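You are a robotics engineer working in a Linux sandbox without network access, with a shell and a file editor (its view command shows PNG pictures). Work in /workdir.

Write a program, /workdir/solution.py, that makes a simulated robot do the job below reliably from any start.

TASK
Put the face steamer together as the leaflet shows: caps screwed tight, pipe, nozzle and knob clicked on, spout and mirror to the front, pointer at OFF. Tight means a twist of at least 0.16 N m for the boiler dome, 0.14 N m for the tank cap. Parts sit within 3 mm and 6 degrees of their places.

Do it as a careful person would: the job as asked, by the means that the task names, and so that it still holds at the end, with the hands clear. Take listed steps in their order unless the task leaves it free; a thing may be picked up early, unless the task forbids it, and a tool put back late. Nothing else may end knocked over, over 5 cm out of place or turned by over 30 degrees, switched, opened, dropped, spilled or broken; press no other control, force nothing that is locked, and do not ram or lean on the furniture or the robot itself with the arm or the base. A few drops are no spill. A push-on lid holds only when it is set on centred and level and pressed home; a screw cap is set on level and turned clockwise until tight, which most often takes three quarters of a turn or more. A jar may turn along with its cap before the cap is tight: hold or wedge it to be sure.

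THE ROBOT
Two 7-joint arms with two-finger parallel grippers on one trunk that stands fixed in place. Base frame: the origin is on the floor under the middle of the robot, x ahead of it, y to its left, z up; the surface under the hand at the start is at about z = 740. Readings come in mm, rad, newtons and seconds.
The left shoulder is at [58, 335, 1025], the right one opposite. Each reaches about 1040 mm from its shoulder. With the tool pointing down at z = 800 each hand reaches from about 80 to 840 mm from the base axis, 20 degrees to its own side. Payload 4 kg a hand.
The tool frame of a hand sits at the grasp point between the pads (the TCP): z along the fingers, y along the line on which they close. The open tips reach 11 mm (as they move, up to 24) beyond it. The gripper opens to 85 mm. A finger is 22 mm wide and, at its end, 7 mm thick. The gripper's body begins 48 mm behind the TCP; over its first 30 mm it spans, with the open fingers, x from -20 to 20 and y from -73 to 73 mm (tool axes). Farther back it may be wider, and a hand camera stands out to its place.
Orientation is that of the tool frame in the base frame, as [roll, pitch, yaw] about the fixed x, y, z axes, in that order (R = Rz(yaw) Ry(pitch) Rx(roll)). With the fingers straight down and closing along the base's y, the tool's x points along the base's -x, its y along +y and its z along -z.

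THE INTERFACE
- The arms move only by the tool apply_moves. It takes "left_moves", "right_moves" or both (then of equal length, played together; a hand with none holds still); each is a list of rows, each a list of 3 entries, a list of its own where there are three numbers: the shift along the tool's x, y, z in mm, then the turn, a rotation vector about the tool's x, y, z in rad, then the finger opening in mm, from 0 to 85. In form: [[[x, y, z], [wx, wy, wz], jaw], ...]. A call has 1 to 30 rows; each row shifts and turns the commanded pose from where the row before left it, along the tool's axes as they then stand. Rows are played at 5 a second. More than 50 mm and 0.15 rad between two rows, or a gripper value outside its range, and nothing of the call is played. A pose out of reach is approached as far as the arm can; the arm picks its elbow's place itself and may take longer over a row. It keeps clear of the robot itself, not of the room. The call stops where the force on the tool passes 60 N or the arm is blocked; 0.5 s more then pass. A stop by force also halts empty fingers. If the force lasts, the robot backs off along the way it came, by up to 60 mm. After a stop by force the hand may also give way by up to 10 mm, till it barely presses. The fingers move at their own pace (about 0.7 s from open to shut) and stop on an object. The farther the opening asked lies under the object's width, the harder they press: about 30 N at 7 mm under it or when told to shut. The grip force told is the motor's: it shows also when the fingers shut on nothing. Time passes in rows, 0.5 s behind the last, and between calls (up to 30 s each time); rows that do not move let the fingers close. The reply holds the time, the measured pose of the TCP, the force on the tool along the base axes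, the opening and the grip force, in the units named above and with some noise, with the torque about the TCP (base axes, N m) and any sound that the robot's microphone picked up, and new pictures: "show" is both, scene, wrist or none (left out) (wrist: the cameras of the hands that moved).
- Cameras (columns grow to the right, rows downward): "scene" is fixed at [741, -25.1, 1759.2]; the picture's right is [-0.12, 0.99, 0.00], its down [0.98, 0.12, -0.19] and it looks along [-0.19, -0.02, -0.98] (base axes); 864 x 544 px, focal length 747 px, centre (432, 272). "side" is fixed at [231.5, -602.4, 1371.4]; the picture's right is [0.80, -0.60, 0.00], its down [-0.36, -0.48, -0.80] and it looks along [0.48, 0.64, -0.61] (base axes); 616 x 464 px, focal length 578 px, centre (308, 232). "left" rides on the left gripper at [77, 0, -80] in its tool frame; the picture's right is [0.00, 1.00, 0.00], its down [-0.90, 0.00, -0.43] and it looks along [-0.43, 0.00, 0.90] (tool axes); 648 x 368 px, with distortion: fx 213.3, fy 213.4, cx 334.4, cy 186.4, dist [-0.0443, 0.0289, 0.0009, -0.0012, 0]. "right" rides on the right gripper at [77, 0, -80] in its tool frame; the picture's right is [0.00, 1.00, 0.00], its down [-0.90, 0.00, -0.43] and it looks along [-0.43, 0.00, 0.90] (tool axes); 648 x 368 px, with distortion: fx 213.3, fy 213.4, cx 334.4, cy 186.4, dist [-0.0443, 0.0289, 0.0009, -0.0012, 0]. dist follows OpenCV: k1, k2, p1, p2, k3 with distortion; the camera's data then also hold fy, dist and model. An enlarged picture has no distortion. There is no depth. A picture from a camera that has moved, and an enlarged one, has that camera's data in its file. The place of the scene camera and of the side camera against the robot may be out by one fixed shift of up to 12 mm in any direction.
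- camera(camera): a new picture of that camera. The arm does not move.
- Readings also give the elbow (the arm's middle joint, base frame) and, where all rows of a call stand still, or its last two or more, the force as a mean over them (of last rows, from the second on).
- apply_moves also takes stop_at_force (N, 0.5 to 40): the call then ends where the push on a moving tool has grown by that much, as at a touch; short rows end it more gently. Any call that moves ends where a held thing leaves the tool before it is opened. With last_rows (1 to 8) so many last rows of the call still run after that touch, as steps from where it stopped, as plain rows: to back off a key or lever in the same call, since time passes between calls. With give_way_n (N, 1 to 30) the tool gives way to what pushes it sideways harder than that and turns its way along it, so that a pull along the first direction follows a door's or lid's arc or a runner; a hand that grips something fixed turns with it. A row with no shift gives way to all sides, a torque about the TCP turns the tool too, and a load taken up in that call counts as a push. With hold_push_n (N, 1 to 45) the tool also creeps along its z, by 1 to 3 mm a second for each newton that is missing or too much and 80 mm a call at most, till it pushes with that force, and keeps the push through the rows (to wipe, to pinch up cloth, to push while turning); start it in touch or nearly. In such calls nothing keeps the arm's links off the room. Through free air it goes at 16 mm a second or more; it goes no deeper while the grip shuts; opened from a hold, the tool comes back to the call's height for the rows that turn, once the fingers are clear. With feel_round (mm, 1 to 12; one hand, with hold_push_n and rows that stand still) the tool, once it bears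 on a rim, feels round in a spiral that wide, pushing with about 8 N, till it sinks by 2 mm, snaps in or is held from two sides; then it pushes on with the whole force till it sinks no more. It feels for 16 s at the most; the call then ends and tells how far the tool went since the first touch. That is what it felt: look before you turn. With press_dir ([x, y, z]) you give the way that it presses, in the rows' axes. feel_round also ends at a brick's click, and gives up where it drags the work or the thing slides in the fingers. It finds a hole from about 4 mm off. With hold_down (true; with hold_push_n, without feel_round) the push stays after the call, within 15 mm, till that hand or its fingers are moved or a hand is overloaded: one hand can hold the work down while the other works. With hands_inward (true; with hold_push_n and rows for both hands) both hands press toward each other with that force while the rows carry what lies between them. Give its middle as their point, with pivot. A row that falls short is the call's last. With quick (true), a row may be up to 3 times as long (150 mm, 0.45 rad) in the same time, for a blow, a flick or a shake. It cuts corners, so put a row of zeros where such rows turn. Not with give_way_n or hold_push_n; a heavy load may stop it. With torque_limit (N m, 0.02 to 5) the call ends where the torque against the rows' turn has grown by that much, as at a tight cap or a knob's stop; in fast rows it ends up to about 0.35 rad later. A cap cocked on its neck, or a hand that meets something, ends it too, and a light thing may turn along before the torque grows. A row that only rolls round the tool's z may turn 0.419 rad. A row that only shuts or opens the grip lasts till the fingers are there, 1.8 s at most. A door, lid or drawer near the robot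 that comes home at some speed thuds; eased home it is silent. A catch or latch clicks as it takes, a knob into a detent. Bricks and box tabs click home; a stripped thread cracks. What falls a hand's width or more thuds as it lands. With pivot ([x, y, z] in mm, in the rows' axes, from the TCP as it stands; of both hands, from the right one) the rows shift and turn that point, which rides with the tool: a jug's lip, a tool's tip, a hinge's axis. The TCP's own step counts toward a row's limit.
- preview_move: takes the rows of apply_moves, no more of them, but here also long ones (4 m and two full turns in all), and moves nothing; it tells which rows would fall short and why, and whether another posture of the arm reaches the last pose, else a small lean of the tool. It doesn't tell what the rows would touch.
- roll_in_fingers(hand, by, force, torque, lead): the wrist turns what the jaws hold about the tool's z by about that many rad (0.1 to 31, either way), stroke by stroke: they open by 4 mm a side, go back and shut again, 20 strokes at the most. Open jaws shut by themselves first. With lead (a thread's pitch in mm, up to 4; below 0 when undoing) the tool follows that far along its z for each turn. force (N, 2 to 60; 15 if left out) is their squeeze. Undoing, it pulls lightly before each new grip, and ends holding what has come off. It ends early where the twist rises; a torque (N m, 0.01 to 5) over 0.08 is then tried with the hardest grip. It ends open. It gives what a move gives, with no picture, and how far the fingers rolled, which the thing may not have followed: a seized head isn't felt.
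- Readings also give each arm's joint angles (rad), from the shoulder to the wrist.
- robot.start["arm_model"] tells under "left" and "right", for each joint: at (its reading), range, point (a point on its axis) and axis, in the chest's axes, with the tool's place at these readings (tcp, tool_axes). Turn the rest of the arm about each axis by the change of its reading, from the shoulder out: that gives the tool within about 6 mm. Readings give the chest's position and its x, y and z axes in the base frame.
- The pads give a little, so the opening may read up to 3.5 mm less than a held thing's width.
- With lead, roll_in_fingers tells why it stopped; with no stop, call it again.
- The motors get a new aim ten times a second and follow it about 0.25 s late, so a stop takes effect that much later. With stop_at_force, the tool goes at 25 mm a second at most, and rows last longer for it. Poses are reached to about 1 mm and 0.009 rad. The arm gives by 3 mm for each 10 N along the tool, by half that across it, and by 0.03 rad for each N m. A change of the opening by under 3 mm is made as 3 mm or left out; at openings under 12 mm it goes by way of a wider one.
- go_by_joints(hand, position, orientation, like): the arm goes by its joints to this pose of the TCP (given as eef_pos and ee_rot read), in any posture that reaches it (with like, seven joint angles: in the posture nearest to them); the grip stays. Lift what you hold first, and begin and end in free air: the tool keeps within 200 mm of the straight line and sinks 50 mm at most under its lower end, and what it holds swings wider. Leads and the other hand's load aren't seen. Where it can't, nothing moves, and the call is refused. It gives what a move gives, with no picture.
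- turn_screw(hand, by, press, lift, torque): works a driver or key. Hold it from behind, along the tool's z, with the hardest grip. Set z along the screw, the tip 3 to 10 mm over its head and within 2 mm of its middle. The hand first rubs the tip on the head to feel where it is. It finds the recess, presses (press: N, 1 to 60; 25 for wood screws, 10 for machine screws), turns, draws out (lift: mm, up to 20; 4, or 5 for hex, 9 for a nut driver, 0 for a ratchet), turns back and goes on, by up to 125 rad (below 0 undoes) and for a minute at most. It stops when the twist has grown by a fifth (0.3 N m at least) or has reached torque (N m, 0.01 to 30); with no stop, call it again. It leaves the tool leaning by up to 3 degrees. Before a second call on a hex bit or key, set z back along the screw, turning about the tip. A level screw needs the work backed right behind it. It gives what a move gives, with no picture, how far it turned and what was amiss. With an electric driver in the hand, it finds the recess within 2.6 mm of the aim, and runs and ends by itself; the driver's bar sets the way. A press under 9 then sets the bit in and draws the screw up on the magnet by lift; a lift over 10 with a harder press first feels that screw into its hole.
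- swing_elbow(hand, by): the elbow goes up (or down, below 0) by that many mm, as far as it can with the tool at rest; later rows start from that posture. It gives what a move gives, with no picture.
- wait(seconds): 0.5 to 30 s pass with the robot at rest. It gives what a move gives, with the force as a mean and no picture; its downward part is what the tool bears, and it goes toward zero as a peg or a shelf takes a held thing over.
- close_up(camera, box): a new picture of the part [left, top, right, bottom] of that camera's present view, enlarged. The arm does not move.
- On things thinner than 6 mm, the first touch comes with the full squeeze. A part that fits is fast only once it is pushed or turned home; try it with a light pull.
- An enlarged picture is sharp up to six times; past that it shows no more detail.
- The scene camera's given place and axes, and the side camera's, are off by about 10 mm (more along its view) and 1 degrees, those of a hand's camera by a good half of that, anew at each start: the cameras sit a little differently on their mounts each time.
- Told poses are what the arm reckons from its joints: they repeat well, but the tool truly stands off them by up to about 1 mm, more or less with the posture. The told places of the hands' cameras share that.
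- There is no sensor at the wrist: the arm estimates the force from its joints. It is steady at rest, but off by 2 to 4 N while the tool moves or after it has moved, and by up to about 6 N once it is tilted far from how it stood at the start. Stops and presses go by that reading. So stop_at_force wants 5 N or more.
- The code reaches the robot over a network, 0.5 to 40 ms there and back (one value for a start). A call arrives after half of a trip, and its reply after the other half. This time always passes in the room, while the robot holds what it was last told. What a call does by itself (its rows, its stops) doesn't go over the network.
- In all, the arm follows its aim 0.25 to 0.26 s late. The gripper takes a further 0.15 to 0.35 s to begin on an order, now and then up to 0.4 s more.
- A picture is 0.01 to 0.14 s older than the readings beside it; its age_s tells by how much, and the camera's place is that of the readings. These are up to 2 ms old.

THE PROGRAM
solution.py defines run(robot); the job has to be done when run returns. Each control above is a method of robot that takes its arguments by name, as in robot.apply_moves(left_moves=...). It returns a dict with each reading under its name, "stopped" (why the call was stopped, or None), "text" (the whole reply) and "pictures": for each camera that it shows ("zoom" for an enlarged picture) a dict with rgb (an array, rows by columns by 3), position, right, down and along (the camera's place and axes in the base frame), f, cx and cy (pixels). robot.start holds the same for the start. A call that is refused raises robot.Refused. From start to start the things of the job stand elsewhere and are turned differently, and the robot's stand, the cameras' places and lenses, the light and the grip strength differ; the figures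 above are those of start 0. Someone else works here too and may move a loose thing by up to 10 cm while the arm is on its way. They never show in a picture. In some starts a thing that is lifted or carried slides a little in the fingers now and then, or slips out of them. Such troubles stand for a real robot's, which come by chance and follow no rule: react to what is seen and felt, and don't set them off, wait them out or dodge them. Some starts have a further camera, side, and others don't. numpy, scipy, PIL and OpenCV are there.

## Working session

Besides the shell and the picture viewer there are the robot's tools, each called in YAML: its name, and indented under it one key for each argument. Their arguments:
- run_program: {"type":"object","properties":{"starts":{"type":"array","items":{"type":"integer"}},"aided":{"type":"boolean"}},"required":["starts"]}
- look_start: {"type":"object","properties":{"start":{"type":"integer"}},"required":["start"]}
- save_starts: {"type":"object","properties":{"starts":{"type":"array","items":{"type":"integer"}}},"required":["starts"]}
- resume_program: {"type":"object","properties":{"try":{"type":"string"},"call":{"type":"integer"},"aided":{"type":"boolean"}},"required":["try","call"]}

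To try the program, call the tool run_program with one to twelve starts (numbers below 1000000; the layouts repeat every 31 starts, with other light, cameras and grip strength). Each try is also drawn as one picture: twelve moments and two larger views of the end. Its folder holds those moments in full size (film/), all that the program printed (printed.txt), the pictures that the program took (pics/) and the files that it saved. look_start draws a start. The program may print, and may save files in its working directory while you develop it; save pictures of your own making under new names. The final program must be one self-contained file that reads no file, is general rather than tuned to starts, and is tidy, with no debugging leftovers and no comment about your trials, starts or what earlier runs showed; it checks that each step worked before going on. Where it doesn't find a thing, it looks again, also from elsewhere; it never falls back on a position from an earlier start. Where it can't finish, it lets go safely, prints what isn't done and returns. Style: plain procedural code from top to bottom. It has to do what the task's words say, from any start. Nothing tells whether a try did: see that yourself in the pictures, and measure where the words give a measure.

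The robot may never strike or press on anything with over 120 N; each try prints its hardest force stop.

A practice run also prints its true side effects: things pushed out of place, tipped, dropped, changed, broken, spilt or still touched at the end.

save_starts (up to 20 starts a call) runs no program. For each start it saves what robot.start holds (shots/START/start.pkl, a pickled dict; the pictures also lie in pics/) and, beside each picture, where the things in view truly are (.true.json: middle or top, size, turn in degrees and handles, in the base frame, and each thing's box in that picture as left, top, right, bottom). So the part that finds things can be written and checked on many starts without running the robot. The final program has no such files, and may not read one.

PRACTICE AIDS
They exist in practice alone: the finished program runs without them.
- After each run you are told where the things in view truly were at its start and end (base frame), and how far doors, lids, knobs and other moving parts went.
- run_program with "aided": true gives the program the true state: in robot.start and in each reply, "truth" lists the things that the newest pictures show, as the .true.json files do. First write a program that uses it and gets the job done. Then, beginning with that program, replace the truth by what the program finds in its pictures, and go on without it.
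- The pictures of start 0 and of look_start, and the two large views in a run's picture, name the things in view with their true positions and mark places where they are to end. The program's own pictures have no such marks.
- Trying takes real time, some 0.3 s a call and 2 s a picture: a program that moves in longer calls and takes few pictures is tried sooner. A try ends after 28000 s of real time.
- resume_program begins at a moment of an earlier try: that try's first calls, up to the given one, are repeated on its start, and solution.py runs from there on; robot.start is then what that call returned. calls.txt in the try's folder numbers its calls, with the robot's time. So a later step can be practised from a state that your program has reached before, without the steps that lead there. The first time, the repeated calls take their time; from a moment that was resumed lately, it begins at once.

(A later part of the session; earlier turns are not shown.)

```bash
cd /workdir && cat src/e_arms.py src/f_looking.py
```

```text
# --------------------------------------------------------------------------------- the arms

DOWN = np.diag([-1.0, 1, -1, 1])
job = Record()


def call(control, **arguments):
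    reply = getattr(job.robot, control)(**arguments)
    job.readings.update(reply)
    job.clicks += any(line.startswith('heard') and ('snap' in line or 'click' in line)
                      for line in reply['text'].splitlines())
    debug_reply(control, reply)  #D
    return reply


def tool_pose(arm):
    return shift(*job.readings[arm.name + '_eef_pos']) @ turn('xyz', np.degrees(job.readings[arm.name + '_ee_rot']))


def grip_width(arm):
    return job.readings[arm.name + '_grip_width']


def make_arm(name, side):
    start = job.robot.start
    model, picture = start['arm_model'][name], start['pictures'][name]
    shoulder, elbow, wrist = np.array(model['point'])[[1, 3, 5]]
    arm = Record(name=name, side=side, opening=85, held=None, grasp=None, mount=np.eye(4), parked=False, failed=[],
                 shoulder=start['chest position'] + shoulder @ start['chest axes'],
                 span=norm(elbow - shoulder) + norm(wrist - elbow), hand=norm(model['tcp'] - wrist))
    arm.aim, arm.lens = tool_pose(arm), make_view(picture)
    arm.eye = inverse(tool_pose(arm)) @ arm.lens.told
    return arm


def spare_reach(arm, tools):
    """By how much the arm could stretch farther than these poses ask."""
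    return arm.span - norm(tools[..., :3, 3] - arm.hand * tools[..., :3, 2] - arm.shoulder, axis=-1)


def winding(arm, tools):
    """How far the last joint is from the end of its range that it works near."""
    along, across = tools[..., :3, 2], tools[..., :3, 1]
    hinge = np.cross(unit(tools[..., :3, 3] - arm.hand * along - arm.shoulder) - [0, 0, 0.4], along)
    angle = np.arctan2((np.cross(across, hinge) * along).sum(-1), (across * hinge).sum(-1))
    return (arm.side * np.degrees(angle) + 70) % 360 - 70


def tip_reach(opening):
    """How far the fingertips stand beyond the tool's origin."""
    return np.sqrt(57.15 ** 2 - (opening / 2 - 4.9) ** 2) - 32


def hand_points(opening):
    """Points on the outside of the fingers, the gripper's body and the camera."""
    points = []
    for back in (0, 8, 16, 24, 32, 40, 50, 60, 70, 85):
        outer = min(opening / 2 + np.interp(back, [0, 8, 30, 85], [7, 12, 12, 57]), 60 + 0.15 * opening)
        half = np.interp(back, [0, 8, 35, 50], [9, 11, 11, 20])
        points += [(x, side * y, tip_reach(opening) - back) for x in (-half, 0, half) for side in (-1, 1)
                   for y in np.linspace(opening / 2 + 1, outer, 2 + (back > 35))]
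    points += [(45 * np.cos(a), 45 * np.sin(a), z) for a in np.arange(0, 6.2, 0.35) for z in (-80, -120)]
    points += [(x, y, z) for x, z in ((58, -82), (72, -74), (86, -68), (100, -66), (110, -85)) for y in range(-27, 28, 9)]
    return np.array(points)


def finger_shape(opening):
    """A rough shape of the fingers, for telling what they hide from the camera."""
    end = tip_reach(opening)
    return joined(*[block('black', size, shift(0, side * (opening / 2 + y), z), spacing=30) for side in (-1, 1)
                    for size, y, z in (((23, 8, 40), 4.3, end - 39.5), ((26, 20, 52), 12, end - 60),
                                       ((40, 45, 30), 25, -70))])


def between(arm, start, goal, pitch, degrees):
    """Evenly spaced poses from start to goal that do not wind the last joint past its end."""
    def split(tool):
        yaw = np.degrees(np.arctan2(-tool[0, 1], tool[1, 1]))
        return yaw, turn('z', -yaw) @ shift(*-tool[:3, 3]) @ tool

    (yaw, tilt), (last_yaw, last_tilt) = split(start), split(goal)
    unwound = arm.side * (winding(arm, goal) - winding(arm, start))
    swing, lean = unwound + wrap(last_yaw - yaw - unwound), step_of(last_tilt @ inverse(tilt))
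    way = goal[:3, 3] - start[:3, 3]
    count = int(max(norm(way) / pitch, (abs(swing) + norm(lean)) / degrees)) + 1
    return np.array([shift(*start[:3, 3] + s * way) @ turn('z', yaw + s * swing) @ nudge(s * lean) @ tilt
                     for s in np.linspace(0, 1, count + 1)])


def play(arm, poses, in_touch=False, **options):
    """Take the tool through the poses, one to a row. Tells if it was stopped on the way.

    A tool in touch stands off its aim, so its rows start from that aim and not from the readings.
    """
    steps = [step_of(inverse(a) @ b) for a, b in zip([arm.aim if in_touch else tool_pose(arm), *poses], poses)]
    rows = [[step[:3].tolist(), np.radians(step[3:]).tolist(), float(arm.opening)] for step in steps]
    for first in range(0, len(rows), 30):
        if call('apply_moves', **{arm.name + '_moves': rows[first:first + 30]}, **options)['stopped']:
            arm.aim = tool_pose(arm)
            return True
    arm.aim = poses[-1]
    return False


def move(arm, goal, pitch=20, still=2, in_touch=False, **options):
    """A straight move, followed by rows in which the arm comes to rest. Tells if it was stopped."""
    poses = between(arm, arm.aim if in_touch else tool_pose(arm), goal, pitch, 6)[1:]
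    return play(arm, [*poses] + [goal] * still, in_touch, **options)


def set_opening(arm, opening):
    arm.opening = np.clip(opening, 0, 85)
    play(arm, [arm.aim], in_touch=True)


# ------------------------------------------------------------------------ keeping clear

MAP_CORNER, MAP_SIZE = np.array([100, -750]), np.array([900, 1500])


def fitted_poses():
    return {name: job.housing @ seat for name, seat in job.fitted.items()}


def things(without=None):
    """Shape and pose of all that is known to stand on the table."""
    parts = [(SHAPES[name], pose) for name, pose in {**job.loose, **fitted_poses()}.items() if name != without]
    return [(HOUSING, job.housing)] + [(TRAY, tray) for tray in job.trays] + parts


def height_maps(without, margins):
    """The height of the things on the table, grown sideways by each of the margins."""
    faces = np.concatenate([place(pose, shape['faces'][shape['normals'] @ pose[2, :3] > 0.05])
                            for shape, pose in things(without)])
    heights, tops = np.full(MAP_SIZE, TABLE, np.float32), faces[:, :, 2].max(axis=1)
    corners = np.round(faces[:, :, 1::-1] - MAP_CORNER[::-1]).astype(np.int32)
    for k in np.argsort(tops):
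        cv2.fillConvexPoly(heights, corners[k], float(tops[k]))
    discs = [cv2.getStructuringElement(cv2.MORPH_ELLIPSE, (2 * m + 1, 2 * m + 1)) for m in margins]
    return [cv2.dilate(heights, disc) for disc in discs]


def depth_in(heights, tools, points):
    """How deep the points, carried by each of the tool poses, dip into a height map."""
    points = place(tools, points)
    cells = np.clip(np.round(points[..., :2] - MAP_CORNER).astype(int), 0, MAP_SIZE - 1)
    return (heights[cells[..., 0], cells[..., 1]] - points[..., 2]).max(axis=-1)


def table_top(spots):
    return np.full(len(spots), float(TABLE))


def ground(spots):
    """The height of the table, of a tray's floor or of the housing's deck at each of the spots."""
    heights = table_top(spots)
    for pose, half, top in [(tray, (118, 143), TRAY_FLOOR) for tray in job.trays] + [(job.housing, (105, 75), DECK)]:
        heights[(abs((spots[:, :2] - pose[:2, 3]) @ pose[:2, :2]) < half).all(axis=1)] = TABLE + top
    return heights


def route(arm, goal):
    """Tool poses up from where it is, over all that is in the way, and down to the goal."""
    body = hand_points(arm.opening)
    if arm.held:
        body = np.vstack([body, place(inverse(arm.grasp) @ shift(z=-18), SHAPES[arm.held]['points'][::7])])
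    heights, = height_maps(arm.held, [13])
    start, routes = tool_pose(arm), []
    for bow in (0, 30, -30, 70, 130, 200):
        path = between(arm, start, goal, 9, 2.5)
        inward = unit(arm.shoulder[:2] - path[:, :2, 3])
        path[:, :2, 3] += inward * bow * np.sin(np.linspace(0, np.pi, len(path)))[:, None]
        needed = path[:, 2, 3] + np.maximum(depth_in(heights, path, body) + 12, 0)
        needed = np.minimum(np.maximum.accumulate(needed), np.maximum.accumulate(needed[::-1])[::-1])
        run = np.r_[0, np.cumsum(norm(np.diff(path[:, :2, 3], axis=0), axis=1))]
        path[:, 2, 3] = (needed - 0.8 * abs(run[:, None] - run)).max(axis=1)
        short = max(0, 4 - spare_reach(arm, path).min())
        routes.append((50 * short + abs(bow) + path[:, 2, 3].max() / 2, path))
        if not short:
            break
    path = min(routes, key=lambda entry: entry[0])[1]
    corners = [start, path[0], *path[:-1:3], path[-1], path[-1], goal]
    return [pose for a, b in zip(corners, corners[1:]) for pose in between(arm, a, b, 42, 8)[1:]] + [goal] * 2


def travel(arm, goal):
    """Go to the goal by a free route, with the other arm out of the way. Tells if it arrived."""
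    for other in job.arms:
        if other is not arm and not other.parked:
            park(other)
    arm.parked = False
    stopped = play(arm, route(arm, goal))
    miss = step_of(inverse(goal) @ tool_pose(arm))
    debug_miss(arm, miss)  #D
    return not stopped and norm(miss[:3]) < 5 and norm(miss[3:]) < 2.5


def over(tool, opening, height, way=np.array([0, 0, 1])):
    """The tool raised that way, if need be, until its lowest point is at that height."""
    return shift(*way / way[2] * max(0, height - place(tool, hand_points(opening))[:, 2].min())) @ tool


def parking_pose(arm):
    return shift(350, arm.side * 380, TABLE + 260) @ turn('z', arm.side * 50) @ DOWN


def park(arm):
    play(arm, route(arm, parking_pose(arm)))
    arm.parked = True


def unwind(arm):
    """Bring the arm to its parking pose in the posture that the planning counts on."""
    pose = parking_pose(arm)
    for lift in (0, 60):
        try:
            call('go_by_joints', hand=arm.name, position=(pose[:3, 3] + [0, 0, lift]).tolist(),
                 orientation=Rotation.from_matrix(pose[:3, :3]).as_euler('xyz').tolist(),
                 like=[-0.3, 0.1, -0.3, 1.9, 0.1, 1.1, 2.3])
            break
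        except job.robot.Refused:
            continue
    set_opening(arm, 85)
    arm.parked = True



# ---------------------------------------------------------------------------------- looking

class Unfinished(Exception):
    """The job cannot be carried on."""


def around(pose, radius, height=0):
    """The corners of an upright box round a pose."""
    return pose[:3, 3] + np.array([(x, y, z) for x in (-radius, radius) for y in (-radius, radius) for z in (0, height)])


def upright(pose):
    return shift(*pose[:3, 3]) @ turn('z', yaw_of(pose))


def on_table(pose):
    return shift(z=TABLE - pose[2, 3]) @ upright(pose)


def turns(angles):
    return [turn('z', angle) for angle in angles]


def nearest_arm(pose):
    return min(job.arms, key=lambda arm: gap(pose, shift(*arm.shoulder)))


def look(arm, points):
    """An enlarged picture from the hand's camera that takes in the points."""
    tool, lens = tool_pose(arm), arm.lens
    lens.pose = tool @ arm.eye @ arm.mount
    pixels = np.clip(project(lens, np.eye(4), points.reshape(-1, 3)), 0, lens.size)
    half = np.maximum(np.ptp(pixels, axis=0) / 2 + 6, 40)
    half = np.minimum(np.maximum(half, half[::-1] * [1, 0.55]), lens.size / 2)
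    middle = np.clip((pixels.min(axis=0) + pixels.max(axis=0)) / 2, half, lens.size - half)
    box = np.r_[middle - half, middle + half].astype(int).tolist()
    picture = call('close_up', camera=arm.name, box=box)['pictures']['zoom']
    view = make_view(picture, arm.mount)
    view.blockers = [(finger_shape(grip_width(arm)), tool)]
    debug_view(arm, view, picture)  #D
    return view


def aim_camera(arm, target, distance, swing, lean=0):
    """Aim the hand's camera down at the target from that distance, or from as near as the arm gets."""
    outward = unit(np.r_[target[:2, 3] - arm.shoulder[:2], 0])
    yaw = np.degrees(np.arctan2(outward[1], outward[0])) + arm.side * swing
    tool = turn('z', yaw) @ turn('y', -lean) @ DOWN
    tool = shift(*target[:3, 3] - place(tool @ arm.eye, np.array([[0, 0.12, 1]]) * distance)[0]) @ tool
    tool = over(tool, 85, TABLE + 170)
    while spare_reach(arm, tool) < 25 and gap(tool, shift(*arm.shoulder)) > 300:
        tool = shift(*-5 * outward) @ tool
    if not arm.held and arm.opening < 85:
        set_opening(arm, 85)
    travel(arm, tool)


def find_housing_and_trays():
    """A first, rough idea of where they stand, from the scene camera."""
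    middle = np.array([600, 0])
    for _ in range(3):
        view = make_view(call('camera', camera='scene')['pictures']['scene'])
        score, housing = search(view, HOUSING, turns(range(0, 360, 20)), middle, 500, lambda pose: TABLE, 8, 6)[0]
        found = [housing]
        for tray_score, tray in search(view, TRAY, turns(range(0, 180, 15)), middle, 600, lambda pose: TABLE, 8, 8):
            if tray_score > 0.08 and all(gap(tray, other) > 200 for other in found):
                found.append(tray)
        debug('scene', score, len(found))  #D
        if score > 0.25 and len(found) >= 3:
            job.housing, *job.trays = [on_table(pose) for pose in found[:3]]
            return
        for arm in job.arms:
            move(arm, shift(-40, 40 * arm.side) @ tool_pose(arm))
    raise Unfinished('the housing and its two trays were not found')


def steamer_shape():
    """The housing together with the fitted parts that show well and sit exactly."""
    return joined(HOUSING, *[moved(SHAPES[name], seat) for name, seat in job.fitted.items()
                             if name not in ('ring', 'cucumber', 'mirror')])


def search_housing(view, slack):
    """The housing's pose if the view shows it near where it was seen last, else None."""
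    for reach, yaws in ((50, (-3, 3)), (140, range(-42, 43, 12))):
        found = search(view, steamer_shape(), turns(yaw_of(job.housing) + np.array(yaws)), job.housing[:2, 3], reach,
                       lambda pose: TABLE, slack, 3)
        debug('  search housing', reach, found[0][0] if found else None)  #D
        if found and found[0][0] > 0.22:
            return found[0][1]


def solve_mount(arm, views, housings):
    """Fit the camera's mount and the housing's pose to the sightings. Tells if they agree."""
    housing = housings[-1]
    seen = [inverse(view.pose) @ pose for view, pose in zip(views, housings)]

    def residuals(x):
        errors = [step_of(inverse(housing @ nudge(x[6:])) @ view.told @ nudge(x[:6]) @ pose)
                  for view, pose in zip(views, seen)]
        found = housing @ nudge(x[6:])
        return np.r_[(errors / np.array([0.5, 0.5, 0.5, 0.15, 0.15, 0.1])).ravel(),
                     x[:6] / [6, 6, 6, 0.7, 0.7, 0.7], (found[2, 3] - TABLE) / 0.7, found[:2, 2] / 0.001]

    for _ in range(2):
        x = least_squares(residuals, np.zeros(12), loss='soft_l1', f_scale=2).x
        arm.mount, job.housing = nudge(x[:6]), upright(housing @ nudge(x[6:]))
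        for k, view in enumerate(views):
            view.pose = view.told @ arm.mount
            seen[k] = inverse(view.pose) @ fit([view], HOUSING, job.housing, [1.5, 1.5, 1.5, 0.5, 0.5, 0.5])[0]
    debug('mount', step_of(arm.mount), 'housing', step_of(job.housing), 'residual', abs(residuals(x)).max())  #D
    return abs(residuals(x)).max() < 5


def calibrate(arm):
    """Work out how the camera really sits on the hand, from four views of the housing."""
    stations = [(300, 15, 0), (240, 15, 20), (230, 95, 0), (230, 165, 0), (260, 60, 12), (260, 140, 0)]
    views, housings = [], []
    for distance, swing, lean in stations * 3:
        aim_camera(arm, job.housing @ shift(z=DECK), distance, swing, lean)
        for radius in (125, 260):
            view = look(arm, around(job.housing @ shift(z=DECK), radius, 40))
            housing = search_housing(view, 7)
            if housing is not None:
                views.append(view)
                housings.append(housing)
                job.housing = on_table(housing)
                break
        if len(views) == 4:
            if solve_mount(arm, views, housings):
                return
            views, housings, arm.mount, job.housing = [], [], np.eye(4), on_table(housing)
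    raise Unfinished(f'the {arm.name} camera does not find the housing')


def refit_housing(view, others):
    """Correct the housing's pose by a close view of it. Tells if it still stands there."""
    shape, deck = steamer_shape(), job.housing @ shift(z=DECK)
    pose, quality = fit([view], shape, job.housing, [0.8, 0.8, 0.5, 0.05, 0.05, 0.2], deck, others, tries=2)
    if quality < 0.4:
        pushed, pushed_quality = fit([view], shape, job.housing, [5, 5, 0.3, 0.05, 0.05, 2], deck, others, tries=8)
        debug('  housing pushed? %.2f %.2f' % (quality, pushed_quality), step_of(inverse(job.housing) @ pushed))  #D
        if pushed_quality > quality + 0.08:
            pose, quality = pushed, pushed_quality
    debug_fit(view, 'housing', shape, pose, others, quality)  #D
    debug('  housing %.2f' % quality, step_of(inverse(job.housing) @ pose))  #D
    if quality > 0.25:
        job.housing = upright(pose)
    return quality > 0.25


def find_housing(arm):
    """Look for the housing from higher up, when it is not where it stood."""
    for swing in (15, 80, 140):
        aim_camera(arm, job.housing @ shift(z=DECK), 380, swing)
        housing = search_housing(look(arm, around(job.housing, 230, 100)), 0.5)
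        if housing is not None:
            job.housing = upright(housing)
            return True
    return False


def share_in_sight(view, shape, pose, others):
    """How much of a thing's outline is neither hidden nor out of the picture."""
    whole = outline(Record(**{**vars(view), 'margin': np.inf, 'blockers': []}), shape, pose, most=300)
    return outline(view, shape, pose, others, 300).weights.sum() / max(whole.weights.sum(), 1)


def refit(view, name, pose, spread=(2, 2, 0.5, 0.1, 0.1, 4)):
    """Fit a standing part near a pose. Returns its pose and how well it looks like the part."""
    shape, others = SHAPES[name], things(name)
    spread = np.array(spread) * [1, 1, 1, 1, 1, PARTS[name].symmetry > 0]
    if name == 'mirror':
        spread[3:5] = np.maximum(spread[3:5], 1)
    pose, quality = fit([view], shape, pose, spread, shift(*pose[:3, 3]), others, tries=3)
    debug_fit(view, name, shape, pose, others, quality)  #D
    return pose, quality * colour_scores(view, shape, pose, pose, others)


def sightings(view, name, middle, reach):
    """Places in the view where the part may stand, as (score, name, pose)."""
    part, shape = PARTS[name], SHAPES[name]
    yaws = range(0, part.symmetry, 20) if part.symmetry and name != 'knob' else [0]
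    found = []
    for score, pose in search(view, shape, [shift(z=part.stands) @ rest for rest in turns(yaws)], middle, reach, ground, 0.5):
        if score > 0.05 and name == 'knob':
            pose, score = refit(view, name, best_yaw(view, shape, pose), [1, 1, 0.5, 0, 0, 5])
        if score > part.likeness and share_in_sight(view, shape, pose, ()) > 0.5:
            found.append((score, name, pose))
    return found


def has_room(name, pose, others):
    """Whether a part can stand at pose beside the other parts."""
    def radius(name):
        return np.ptp(SHAPES[name]['points'], axis=0)[:2].min() / 2

    return all(gap(pose, at) > 0.8 * (radius(name) + radius(other)) for other, at in others.items() if other != name)


def missing_parts():
    return [name for name in PARTS if name not in job.loose and name not in job.fitted]


def update_parts(view, middle, reach):
    """Check the loose parts that should show in the view, and look for those that are missing."""
    found, doubtful, unseen = [], missing_parts(), {}
    for name, pose in job.loose.items():
        distance = norm(pose[:2, 3] - middle)
        if distance > reach + 30 or share_in_sight(view, SHAPES[name], pose, things(name)) < 0.7:
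            unseen[name] = pose
            if distance < reach + 100:
                doubtful.append(name)
            continue
        pose, score = refit(view, name, pose)
        if score > PARTS[name].likeness:
            found.append((score, name, pose))
        else:
            debug('missing', name, score)  #D
            doubtful.append(name)
    found += [entry for name in doubtful for entry in sightings(view, name, middle, reach)]
    seen = {}
    for score, name, pose in sorted(found, key=lambda entry: -entry[0]):
        if name not in seen and has_room(name, pose, {**fitted_poses(), **seen}) and gap(pose, unseen.get(name, pose)) < 115:
            if name not in job.loose or gap(pose, job.loose[name]) > 4: debug('found', name, score, pose[:3, 3], yaw_of(pose), truth_error(name, pose))  #D
            seen[name] = pose
    job.loose = {**{name: pose for name, pose in unseen.items() if has_room(name, pose, seen)}, **seen}
    job.last_seen.update(job.loose)


def survey(spot, swing=10, lean=3):
    """Look down on a spot of the table and note where the trays and parts round it stand."""
    arm, middle = nearest_arm(spot), spot[:2, 3]
    spot = shift(*middle, TABLE)
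    aim_camera(arm, spot, 370, swing, lean)
    view = look(arm, around(spot, 185, 40))
    for number, tray in enumerate(job.trays):
        if gap(tray, spot) < 50:
            found = search(view, TRAY, turns(yaw_of(tray) + np.array([-3, 3])), tray[:2, 3], 110, lambda pose: TABLE, 0.5, 2)
            if found and found[0][0] > 0.1:
                job.trays[number] = found[0][1]
    update_parts(view, middle, 175)
    if 'mirror' in missing_parts():
        update_parts(look(arm, around(spot, 185, 160)), middle, 175)


def find_parts(names):
    """Look over the trays and the table, from several sides, until the parts' places are known."""
    near = job.last_seen.get(names[0], job.trays[0])
    trays = sorted(job.trays, key=lambda tray: gap(tray, near))
    spots = trays + ([near, job.housing @ shift(y=-170)] if names[0] in job.last_seen else [])
    for swing, lean in ((10, 3), (70, 0), (30, 20)):
        for spot in spots:
            if any(name not in job.loose for name in names):
                survey(spot, swing, lean)
```

```bash
cd /workdir && cat src/g_job.py src/z_debug.py
```

```text
# --------------------------------------------------------------------------------- planning

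def height_of(name, pose):
    """The z of the part's highest point."""
    return place(pose, SHAPES[name]['points'])[:, 2].max()


def grip_frame(arm, part, spin, slant):
    """The middle of the grip in the part's frame, with y along the line of closing."""
    return shift(z=np.mean(part.zone)) @ turn('y', slant) @ turn('z', spin) @ shift(y=arm.side * part.offset)


def tool_in_grip(part, lean):
    """The tool's pose in the grip's frame."""
    beyond = (np.ptp(part.zone) / 2 - 8 * abs(np.sin(np.radians(lean)))) / np.cos(np.radians(lean))
    return turn('y', -lean) @ DOWN @ shift(z=beyond - tip_reach(part.width))


def tool_costs(arm, tools, rise, opening, maps):
    """How awkward tool poses are that are come down to from rise above; inf if impossible."""
    spare = np.minimum(spare_reach(arm, tools), spare_reach(arm, shift(z=rise) @ tools))
    wound, points = winding(arm, tools), hand_points(opening)
    costs = np.interp(spare, [5, 20, 50], [5, 1, 0]) + np.interp(wound, [-10, 10, 60, 140, 240], [6, 0, 0, 2, 5])
    for heights, cost in zip(maps, (np.inf, 6, 1.5)):
        costs = costs + np.where(depth_in(heights, tools, points) > 0, cost, 0)
    for failed in arm.failed:
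        costs = costs + 5 * np.exp(-(((tools - failed) * [2.7, 2.7, 2.7, 0.01]) ** 2).sum(axis=(-1, -2)))
    points = place(tools, points)
    unseen = ((points[..., 0] > job.far_edge + 10) & (points[..., 2] < TABLE + 170)).any(axis=-1)
    return np.where((spare < 5) | (wound < -10) | (wound > 240) | unseen, np.inf, costs)


def direct_plan(name, source, target, entry, maps):
    """The easiest way for one hand to take the part from source to target."""
    part, plans = PARTS[name], []
    turned = part.spins[None, :] - part.spins[:, None]
    same = turned % (part.symmetry or 1) == 0
    lift, dropped = max(TABLE + 85 - source[2, 3], 40), part.rests * (entry > 0)
    for arm, slant in product(job.arms, part.slants):
        frames = np.array([grip_frame(arm, part, spin, slant) for spin in part.spins])
        for lean in part.leans:
            grasps = frames @ tool_in_grip(part, lean)
            takes, puts = source @ grasps, shift(z=dropped) @ target @ grasps
            put_costs = tool_costs(arm, puts, entry + 25 - dropped, part.width + 8, maps)
            if part.finish == 'screw' and entry:
                put_costs = put_costs + sum(np.isinf(np.roll(put_costs, k)) / abs(k) for k in range(-6, 7) if k)
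            costs = (tool_costs(arm, takes, lift, part.width + 12, maps)[:, None] + put_costs
                     + abs(winding(arm, takes)[:, None] - winding(arm, puts)) / 100
                     + np.where(same, (abs(lean) + abs(slant)) / 10, np.inf))
            take, put = np.unravel_index(costs.argmin(), costs.shape)
            plans.append(Record(cost=costs[take, put], name=name, part=part, arm=arm, lean=lean, frame=frames[take],
                                grasp=grasps[take], turned=turn('z', turned[take, put]), source=source, stage=None))
    return min(plans, key=lambda plan: plan.cost)


def stage_poses(name):
    """Poses on the free table in front of the housing where the part can be taken anew."""
    spots = [job.housing @ shift(x, -150) for x in (0, -50, 50)]
    spot = max(spots, key=lambda s: min([100] + [gap(s, p) for other, p in job.loose.items() if other != name]))
    return [shift(*spot[:2, 3], TABLE) @ rest for rest in turns(range(0, PARTS[name].symmetry or 1, 30))]


def make_plan(name):
    """How to bring a part to its seat: directly, or by way of the table for a better grip."""
    part, source, maps = PARTS[name], job.loose[name], height_maps(name, (2, 5, 10))
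    job.far_edge = max(place(pose, shape['points'])[:, 0].max() for shape, pose in things())
    seat = job.housing @ part.seat
    plans = [direct_plan(name, source, seat, part.entry, maps)]
    if plans[0].cost > 10 and name != 'mirror':
        for stage in stage_poses(name):
            plan = direct_plan(name, source, stage, 0, maps)
            plan.cost += 6 + direct_plan(name, stage, seat, part.entry, maps).cost
            plan.stage = stage
            plans.append(plan)
    plan = min(plans, key=lambda plan: plan.cost)
    if plan.cost == np.inf:
        raise Unfinished(f'no hand can bring the {name} to its place')
    debug('plan', name, plan.arm.name, 'cost %.1f' % plan.cost, 'lean', plan.lean, 'spin', round(yaw_of(plan.frame)), 'slant', round(tilt_of(plan.frame)), 'turned', round(yaw_of(plan.turned)), 'staged' * (plan.stage is not None))  #D
    return plan


def hover(plan, pose, clearance):
    """The tool's pose on its way to the part at pose, that far over the part's top."""
    return over(pose @ plan.grasp, plan.arm.opening, height_of(plan.name, pose) + clearance, (pose @ plan.frame)[:3, 2])


def seat_of(plan, height=0.0):
    return shift(z=height) @ job.housing @ plan.part.seat @ plan.turned


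# ------------------------------------------------------------------------- taking and giving

def holding(arm):
    width = PARTS[arm.held].width
    return max(width - 5, 4.5) < grip_width(arm) < width + 3


def held_pose(arm):
    return tool_pose(arm) @ inverse(arm.grasp)


def bring_to(arm, pose, **options):
    """Move straight until the held part has that pose. Tells if the move was stopped."""
    return move(arm, pose @ arm.grasp, **options)


def let_go(plan, pose):
    """Open the fingers a little and draw them up off the part, which stands at pose."""
    arm = plan.arm
    set_opening(arm, max(plan.part.width + 9, 16))
    arm.held = None
    move(arm, over(tool_pose(arm), arm.opening, height_of(plan.name, pose) + 14, (pose @ plan.frame)[:3, 2]))


def grip(plan, pose):
    """Come down on the part from just above it and close the fingers. Tells if they hold it."""
    arm, tool = plan.arm, pose @ plan.grasp
    arm.opening = plan.part.width + 12
    move(arm, hover(plan, pose, 6), still=3)
    if move(arm, tool, pitch=5, stop_at_force=9):
        arm.failed.append(tool)
        return False
    set_opening(arm, plan.part.width - plan.part.squeeze)
    found = inverse(pose) @ tool_pose(arm)
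    arm.held, arm.grasp = plan.name, found @ shift(y=found[:3, 1] @ (plan.grasp - found)[:3, 3])
    debug('  grip', grip_width(arm), job.readings[arm.name + '_grip_force'], step_of(inverse(tool) @ tool_pose(arm)))  #D
    return holding(arm)


def take(name):
    """Look, plan and pick the part up. Returns the plan, or None if the part is not in the hand."""
    find_parts([name])
    if name not in job.loose:
        raise Unfinished(f'the {name} was not found')
    plan, pose = make_plan(name), job.loose[name]
    arm = plan.arm
    tallest = max(height_of(other, at) for other, at in job.loose.items() if other in (name, 'tank', 'dome', 'filter'))
    arm.opening = 85
    high = over(pose @ plan.grasp, 85, max(tallest + 15, height_of(name, pose) + 45))
    travel(arm, shift(*-25 * unit(np.r_[high[:2, 3] - arm.shoulder[:2], 0])) @ high)
    update_parts(look(arm, around(pose, 95, max(50, np.ptp(SHAPES[name]['points'][:, 2])))), pose[:2, 3], 110)
    if name not in job.loose or gap(job.loose[name], pose) > 20:
        return None

    plan, pose = make_plan(name), job.loose[name]
    if plan.arm is not arm:
        return None
    arm.opening = max(plan.part.width + 12, 40)
    if not travel(arm, hover(plan, pose, 14)):
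        arm.failed.append(pose @ plan.grasp)
        return None
    pose, score = refit(look(arm, place(pose, SHAPES[name]['points']) + [[[-15, -15, 0]], [[15, 15, 0]]]), name, pose)
    debug('  hover %.2f' % score, step_of(inverse(job.loose[name]) @ pose), truth_error(name, pose))  #D
    if score < 0.8 * plan.part.likeness:
        del job.loose[name]
        return None

    job.loose[name] = plan.source = pose
    if grip(plan, pose):
        move(arm, shift(z=28) @ tool_pose(arm), pitch=9, still=0)
        if holding(arm):
            del job.loose[name]
            return plan
    let_go(plan, pose)


def measure_grip(plan, target, others=()):
    """See how the part sits in the fingers, where it may have slid.

    Returns the view, which also shows the target, or None if the part cannot be made out.
    """
    arm, play, shape = plan.arm, plan.part.play, SHAPES[plan.name]
    pose = held_pose(arm)
    frame = pose @ plan.frame
    view = look(arm, np.vstack([place(pose, shape['points']), around(target, 45)]))

    def merit(entry):
        step = step_of(inverse(frame) @ entry[0] @ inverse(pose) @ frame)
        debug('  held %.2f' % entry[1], step)  #D
        return entry[1] - min(0.035 * norm(step[:3]) + 0.01 * norm(step[3:]), 0.12)

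    fits = [fit([view], shape, pose, np.minimum(play, [0.3, 0.3, 0.15, 1, 1, 1]), frame, others, tries=0),
            fit([view], shape, pose, play, frame, others, tries=6)]
    if max(quality for _, quality in fits) < 0.45:
        fits += [fit([view], shape, shift(*-sunk * frame[:3, 2]) @ pose, np.multiply(play, [2, 1, 1, 1, 1.5, 1]), frame,
                     others, tries=8) for sunk in (9, 20)]
    pose, quality = max(fits, key=merit)
    debug_fit(view, plan.name, shape, pose, others, quality)  #D
    debug('       chose %.2f' % quality, 'w', grip_width(arm), truth_error(plan.name, pose))  #D
    if quality > 0.28:
        arm.grasp = inverse(pose) @ tool_pose(arm)
        return view


def set_down(plan, target):
    """Stand the held part at target, on the table or where it came from."""
    arm, name = plan.arm, plan.name
    if holding(arm):
        travel(arm, shift(z=40) @ target @ arm.grasp)
    if holding(arm):
        measure_grip(plan, target)
        bring_to(arm, shift(z=25) @ target)
        bring_to(arm, shift(z=-1) @ target, pitch=3, stop_at_force=7)
        job.loose[name] = job.last_seen[name] = target
        let_go(plan, target)
    else:
        job.last_seen[name], arm.held = tool_pose(arm), None


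def line_up(plan):
    """Hold the part just over its seat, by sight. Tells if it got there."""
    arm, entry = plan.arm, plan.part.entry
    for _ in range(6):
        if not holding(arm):
            return False
        view = measure_grip(plan, seat_of(plan, entry))
        if view is None:
            move(arm, shift(z=8) @ tool_pose(arm))
        elif refit_housing(view, [(SHAPES[plan.name], held_pose(arm))]):
            off = step_of(inverse(seat_of(plan, entry + 5)) @ held_pose(arm))
            bring_to(arm, seat_of(plan, entry + 5), pitch=8)
            if norm(off[:2]) < 2 and norm(off[3:]) < 2 and abs(off[2]) < 5:
                return True
        elif not find_housing(arm) or not travel(arm, seat_of(plan, entry + 25) @ arm.grasp):
            return False
    return False


def insert(plan):
    """Lower the held part into its seat, trying round about where it catches.

    Tells if it went in as far as it goes by itself.
    """
    arm, part = plan.arm, plan.part
    depth = {'drop': part.rests, 'screw': part.rests - 2}.get(part.finish, -1.5)
    depth -= DEEPER.get(plan.name, 0)  #D

    def height():
        return held_pose(arm)[2, 3] - seat_of(plan)[2, 3]

    if not travel(arm, seat_of(plan, part.entry + 25) @ arm.grasp):
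        return False
    for radius, force in ((0, 8), (0, 13), (1, 9), (2, 9)):
        if not line_up(plan):
            return False
        debug('  aim', step_of(inverse(seat_of(plan)) @ held_pose(arm)))  #D
        for angle in range(0, 360, 60) if radius else [0]:
            aside = shift(*radius * turn('z', angle)[:2, 0])
            aside = aside @ debug_offset(plan.name)  #D
            if radius or plan.name in OFFSET:
                bring_to(arm, aside @ seat_of(plan, height()), still=1)
            stopped = bring_to(arm, aside @ seat_of(plan, depth), pitch=4, stop_at_force=force)
            debug('  down', step_of(inverse(seat_of(plan)) @ held_pose(arm)), job.readings[arm.name + '_wrist_force'])  #D
            if stopped and holding(arm) and height() < part.rests + 10:
                measure_grip(plan, seat_of(plan, part.entry), things())
            if not holding(arm):
                return False
            if height() < part.rests + 3 + DEEPER.get(plan.name, 0):
                return True
            move(arm, shift(z=4) @ tool_pose(arm))
        move(arm, shift(z=max(part.entry + 5 - height(), 0)) @ tool_pose(arm), pitch=6)
    return False


# -------------------------------------------------------------------------------- fastening

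TIGHT, THREAD_PITCH = 0.25, 3


def twist_on(arm):
    return job.readings[arm.name + '_wrist_torque'][2]


def screw_on(plan):
    """Turn the held cap clockwise, stroke by stroke. Tells if it has become tight.

    The twist that it withstands is what the wrist is relieved of when the fingers open.
    """
    arm, part, seat = plan.arm, plan.part, seat_of(plan)
    seat[:2, 3], start = held_pose(arm)[:2, 3], held_pose(arm)[2, 3] - seat[2, 3]
    thread = 360 * part.rests / THREAD_PITCH

    def tool_at(angle, turned):
        return shift(z=start - THREAD_PITCH * min(turned, thread) / 360 - 1.2) @ seat @ turn('z', angle) @ arm.grasp

    def room(direction):
        tools = np.array([tool_at(direction * angle, thread) for angle in range(7, 176, 7)])
        free = tool_costs(arm, tools, 0, part.width + 9, height_maps(plan.name, (2, 4, 6))) < np.inf
        return direction * 7 * int(np.r_[free & (winding(arm, tools) > 0), False].argmin())

    low, high = room(-1), room(1)
    angle, turned, stopped = 0, 0, False
    for _ in range(50):
        end = max(low, angle - 14) if stopped else low
        stroke = [tool_at(a, turned + angle - a) for a in [*range(angle - 7, end, -7), end, end, end]]
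        stopped = play(arm, stroke, in_touch=True, torque_limit=1.0 if stopped else 0.3)
        reached = wrap(yaw_of(inverse(seat) @ held_pose(arm))) if stopped else end
        turned, angle, twist = turned + angle - reached, 7 * round(reached / 7), twist_on(arm)
        debug('  stroke', (low, high), 'turned %.0f' % turned, 'z %.1f' % (held_pose(arm)[2, 3] - seat[2, 3]), job.readings[arm.name + '_wrist_torque'], job.readings[arm.name + '_wrist_force'], grip_width(arm))  #D
        set_opening(arm, part.width + 9)
        debug('     twist %.2f' % (twist - twist_on(arm)), job.readings[arm.name + '_wrist_torque'], job.readings[arm.name + '_wrist_force'], debug_screw(plan))  #D
        if twist - twist_on(arm) > TIGHT and turned > thread / 2:
            return True
        if turned > 2.5 * thread:
            break
        back = min(high, max(low + 14, angle) if stopped else low + 175)
        play(arm, [tool_at(a, turned) for a in [*range(angle, back, 7), back, back]])
        set_opening(arm, part.width - part.squeeze)
        angle = back
    return False


def press_home(plan, force):
    """Press down on a part that lies on its seat, with the tips of the fingers."""
    arm, (opening, height), seat = plan.arm, plan.part.press, seat_of(plan)
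    edge = shift(-10 * np.sign(plan.lean), 0, -tip_reach(opening))
    tool = seat @ turn('z', yaw_of(plan.frame)) @ shift(z=height) @ turn('y', -plan.lean) @ DOWN @ edge
    above = over(tool, opening, height_of(plan.name, seat) + plan.part.rests + 4)
    if gap(tool_pose(arm), above) > 30:
        travel(arm, shift(z=20) @ above)
    arm.opening = opening
    move(arm, above, still=4)
    move(arm, shift(z=-0.65 * force) @ tool, pitch=2.5, stop_at_force=force)
    debug('  press', step_of(inverse(tool) @ tool_pose(arm)), job.readings[arm.name + '_wrist_force'])  #D
    move(arm, shift(z=6) @ above, still=0, in_touch=True)
    set_opening(arm, 70)


def sits_right(plan, off):
    slack = 1.3 if plan.name == 'cucumber' else 1
    return norm(off[:2]) < 2.5 * slack and abs(off[2]) < 2.8 * slack and norm(off[3:5]) < 4.5 * slack and abs(off[5]) < 4


def check_seat(plan):
    """Look at the part on its seat, if need be from other sides too.

    Returns its pose, or None if it is not there, and whether it sits right.
    """
    arm, name, shape = plan.arm, plan.name, SHAPES[plan.name]
    seen, needed = None, 0.7 * plan.part.likeness
    for swing in (None, 20, 100):
        if swing:
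            job.loose[name] = seat_of(plan, 10)
            aim_camera(arm, seat_of(plan, plan.part.entry), 230, swing)
            del job.loose[name]
        view = look(arm, np.vstack([place(seat_of(plan), shape['points']), around(seat_of(plan, plan.part.entry), 50)]))
        if not refit_housing(view, [(shape, seat_of(plan))]) and swing:
            find_housing(arm)
        seat = seat_of(plan)
        home, home_score = refit(view, name, seat, [0.5, 0.5, 0.7, 1, 1, 3])
        raised, score = refit(view, name, shift(z=7) @ seat, [1.5, 1.5, 4, 4, 4, 4])
        debug('  check %.2f/%.2f' % (home_score, score), step_of(inverse(seat) @ home), step_of(inverse(seat) @ raised), truth_error(name, seat))  #D
        pose, score = (raised, score) if score > 1.15 * home_score else (home, home_score)
        if score > needed:
            seen, needed = pose, max(needed, 0.85 * score)
            if sits_right(plan, step_of(inverse(seat) @ pose)):
                return pose, True
    return seen, False


def finish(plan):
    """Fasten the inserted part and let go of it. Tells if it then sits right."""
    name, part = plan.name, plan.part
    tight = part.finish == 'screw' and holding(plan.arm) and screw_on(plan)
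    let_go(plan, seat_of(plan, part.rests))
    for force in (25, 35, 40):
        if part.finish == 'drop' or (part.finish == 'snap' and job.clicks == plan.clicks):
            press_home(plan, 8 if part.finish == 'drop' else force)
        pose, right = check_seat(plan)
        fast = {'snap': job.clicks > plan.clicks, 'screw': tight}.get(part.finish)
        if right and fast is not False:
            job.fitted[name] = part.seat @ plan.turned
            return True
        if fast or pose is None or part.press is None:
            break
    if fast and pose is not None:
        job.loose[name] = pose
        raise Unfinished(f'the {name} does not sit right')
    if pose is not None:
        job.loose[name] = pose
    job.last_seen[name] = job.housing
    return False


def assemble(name):
    """Fit one part, taking it anew as often as it is lost or found out of place."""
    for arm in job.arms:
        arm.failed = []
    for _ in range(12):
        plan = take(name)
        if plan is None:
            continue
        arm, plan.clicks = plan.arm, job.clicks
        if plan.stage is not None:
            set_down(plan, plan.stage @ plan.turned)
        elif insert(plan) or (not holding(arm) and gap(held_pose(arm), seat_of(plan)) < 10):
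            if finish(plan):
                return
        else:
            arm.failed.append(seat_of(plan) @ plan.grasp)
            set_down(plan, plan.source)
    raise Unfinished(f'the {name} could not be fitted')


def prepare():
    """Find the housing, the trays and the parts, and calibrate the hands' cameras."""
    if debug_resume(): return  #D
    for arm in job.arms:
        unwind(arm)
    find_housing_and_trays()
    for arm in job.arms:
        calibrate(arm)
        survey(min(job.trays, key=lambda tray: gap(tray, shift(*arm.shoulder))))
    find_parts(['mirror'])


def run(robot):
    vars(job).update(robot=robot, readings=dict(robot.start), housing=None, trays=[], loose={}, fitted={},
                     last_seen={}, clicks=0)
    job.arms = [make_arm('left', 1), make_arm('right', -1)]
    try:
        prepare()
        for name in PARTS:
            if name in job.fitted: continue  #D
            debug_state(name)  #D
            assemble(name)
            print(f'The {name} is in place.')
    except Unfinished as reason:
        print(f'Stopped: {reason}. Not fitted:', ', '.join(name for name in PARTS if name not in job.fitted))
    for arm in job.arms:
        if not arm.parked:
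            park(arm)
    debug_end()  #D

import pickle, time, traceback
np.set_printoptions(precision=2, suppress=True, linewidth=200)
DEEPER = dict()
OFFSET = dict()
def debug_offset(name): return shift(*OFFSET.get(name, (0, 0)))
def debug_screw(plan):
    if not DBG.truth: return ''
    call('camera', camera='scene'); t = DBG.truth.get(plan.name, {})
    return 'yaw %s %s housing %s %s' % (t.get('yaw'), t.get('centre'), DBG.truth['housing']['yaw'], DBG.truth['housing']['centre'])
DBG = Record(calls=0, views=[], truth={}, states={}, t0=time.time(), cpu=time.process_time(), out=[])
OLD = dict(cucumber='chunk', nozzle='head', filter='cartridge', battery='pack')
def debug(*a):
    a = ['%.2f' % x if isinstance(x, (float, np.floating)) else x for x in a]
    print('[%d %.0f]' % (DBG.calls, job.readings['time']), *a)
def debug_reply(control, reply):
    DBG.calls += 1
    for t in reply.get('truth', []): DBG.truth[t['name'].split()[-1]] = t
    extra = [l.split('; the commanded')[0] for l in reply['text'].split('\n') if any(k in l for k in ('heard', 'stopped', 'reach', 'short'))]
    if extra: debug('   !', ' | '.join(extra)[:260])
def debug_miss(arm, miss):
    if norm(miss[:3]) > 1 or norm(miss[3:]) > .5: debug('   miss', miss, job.readings[arm.name + '_joint angles'])
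def debug_view(arm, view, picture):
    view.log = dict(call=DBG.calls, pic={k: v for k, v in picture.items() if k != 'rgb'}, png=cv2.imencode('.png', picture['rgb'])[1], mount=arm.mount, hand=arm.name, tool=tool_pose(arm), w=grip_width(arm), fits=[], truth=dict(DBG.truth),
                    housing=job.housing, loose=dict(job.loose), fitted=dict(job.fitted), trays=list(job.trays), held=arm.held, grasp=arm.grasp)
    DBG.views.append(view.log)
def debug_fit(view, name, shape, pose, others, quality):
    e = outline(view, shape, pose, others)
    if len(e.points) < 5: return
    f, s = match_edges(view, e, pose, 2); px = project(view, pose, e.points)
    view.log['fits'].append((name, pose, quality, px.astype(np.float32), (s > .4) & (norm(f - px, axis=1) < 1)))
def truth_error(name, pose):
    t = DBG.truth.get(OLD.get(name, name))
    if not t: return ''
    p = SHAPES[name]['points']; c = place(pose, ((p.min(0) + p.max(0)) / 2)[None])[0]
    return 'true-est %s tilt %s/%.0f yaw %.0f' % ((t['centre'] - c).round(1), t.get('tilt'), tilt_of(pose), wrap(t['yaw'] - yaw_of(pose)) if PARTS[name].symmetry else 0)
def debug_state(name):
    debug('=====', name, 'real %.0f cpu %.0f' % (time.time() - DBG.t0, time.process_time() - DBG.cpu))
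    DBG.states[name] = pickle.dumps(dict(calls=DBG.calls, job={k: v for k, v in vars(job).items() if k not in ('robot', 'readings', 'arms')}, arms=[{k: v for k, v in vars(a).items() if k != 'lens'} for a in job.arms]))
def debug_resume():
    if RESUME is None: return False
    s = pickle.loads(RESUME); DBG.calls = s['calls']; vars(job).update(s['job'])
    for a, b in zip(job.arms, s['arms']): vars(a).update(b); a.aim = tool_pose(a)
    return True
def debug_end():
    debug('end', 'real %.0f cpu %.0f' % (time.time() - DBG.t0, time.process_time() - DBG.cpu))
    pickle.dump(dict(views=DBG.views, states=DBG.states), open('log.pkl', 'wb'))
    print(' ' * 1600)
_run = run
def run(robot):
    if RESUME is not None and 'pictures' not in robot.start or not all(h in robot.start.get('pictures', {}) for h in ('left', 'right')):
        robot.start['pictures'] = {h: robot.camera(camera=h)['pictures'][h] for h in ('left', 'right')}
    if 'arm_model' not in robot.start: robot.start['arm_model'] = ARM_MODEL
    try: _run(robot)
    except Exception:
        print(traceback.format_exc()); debug_end()
```

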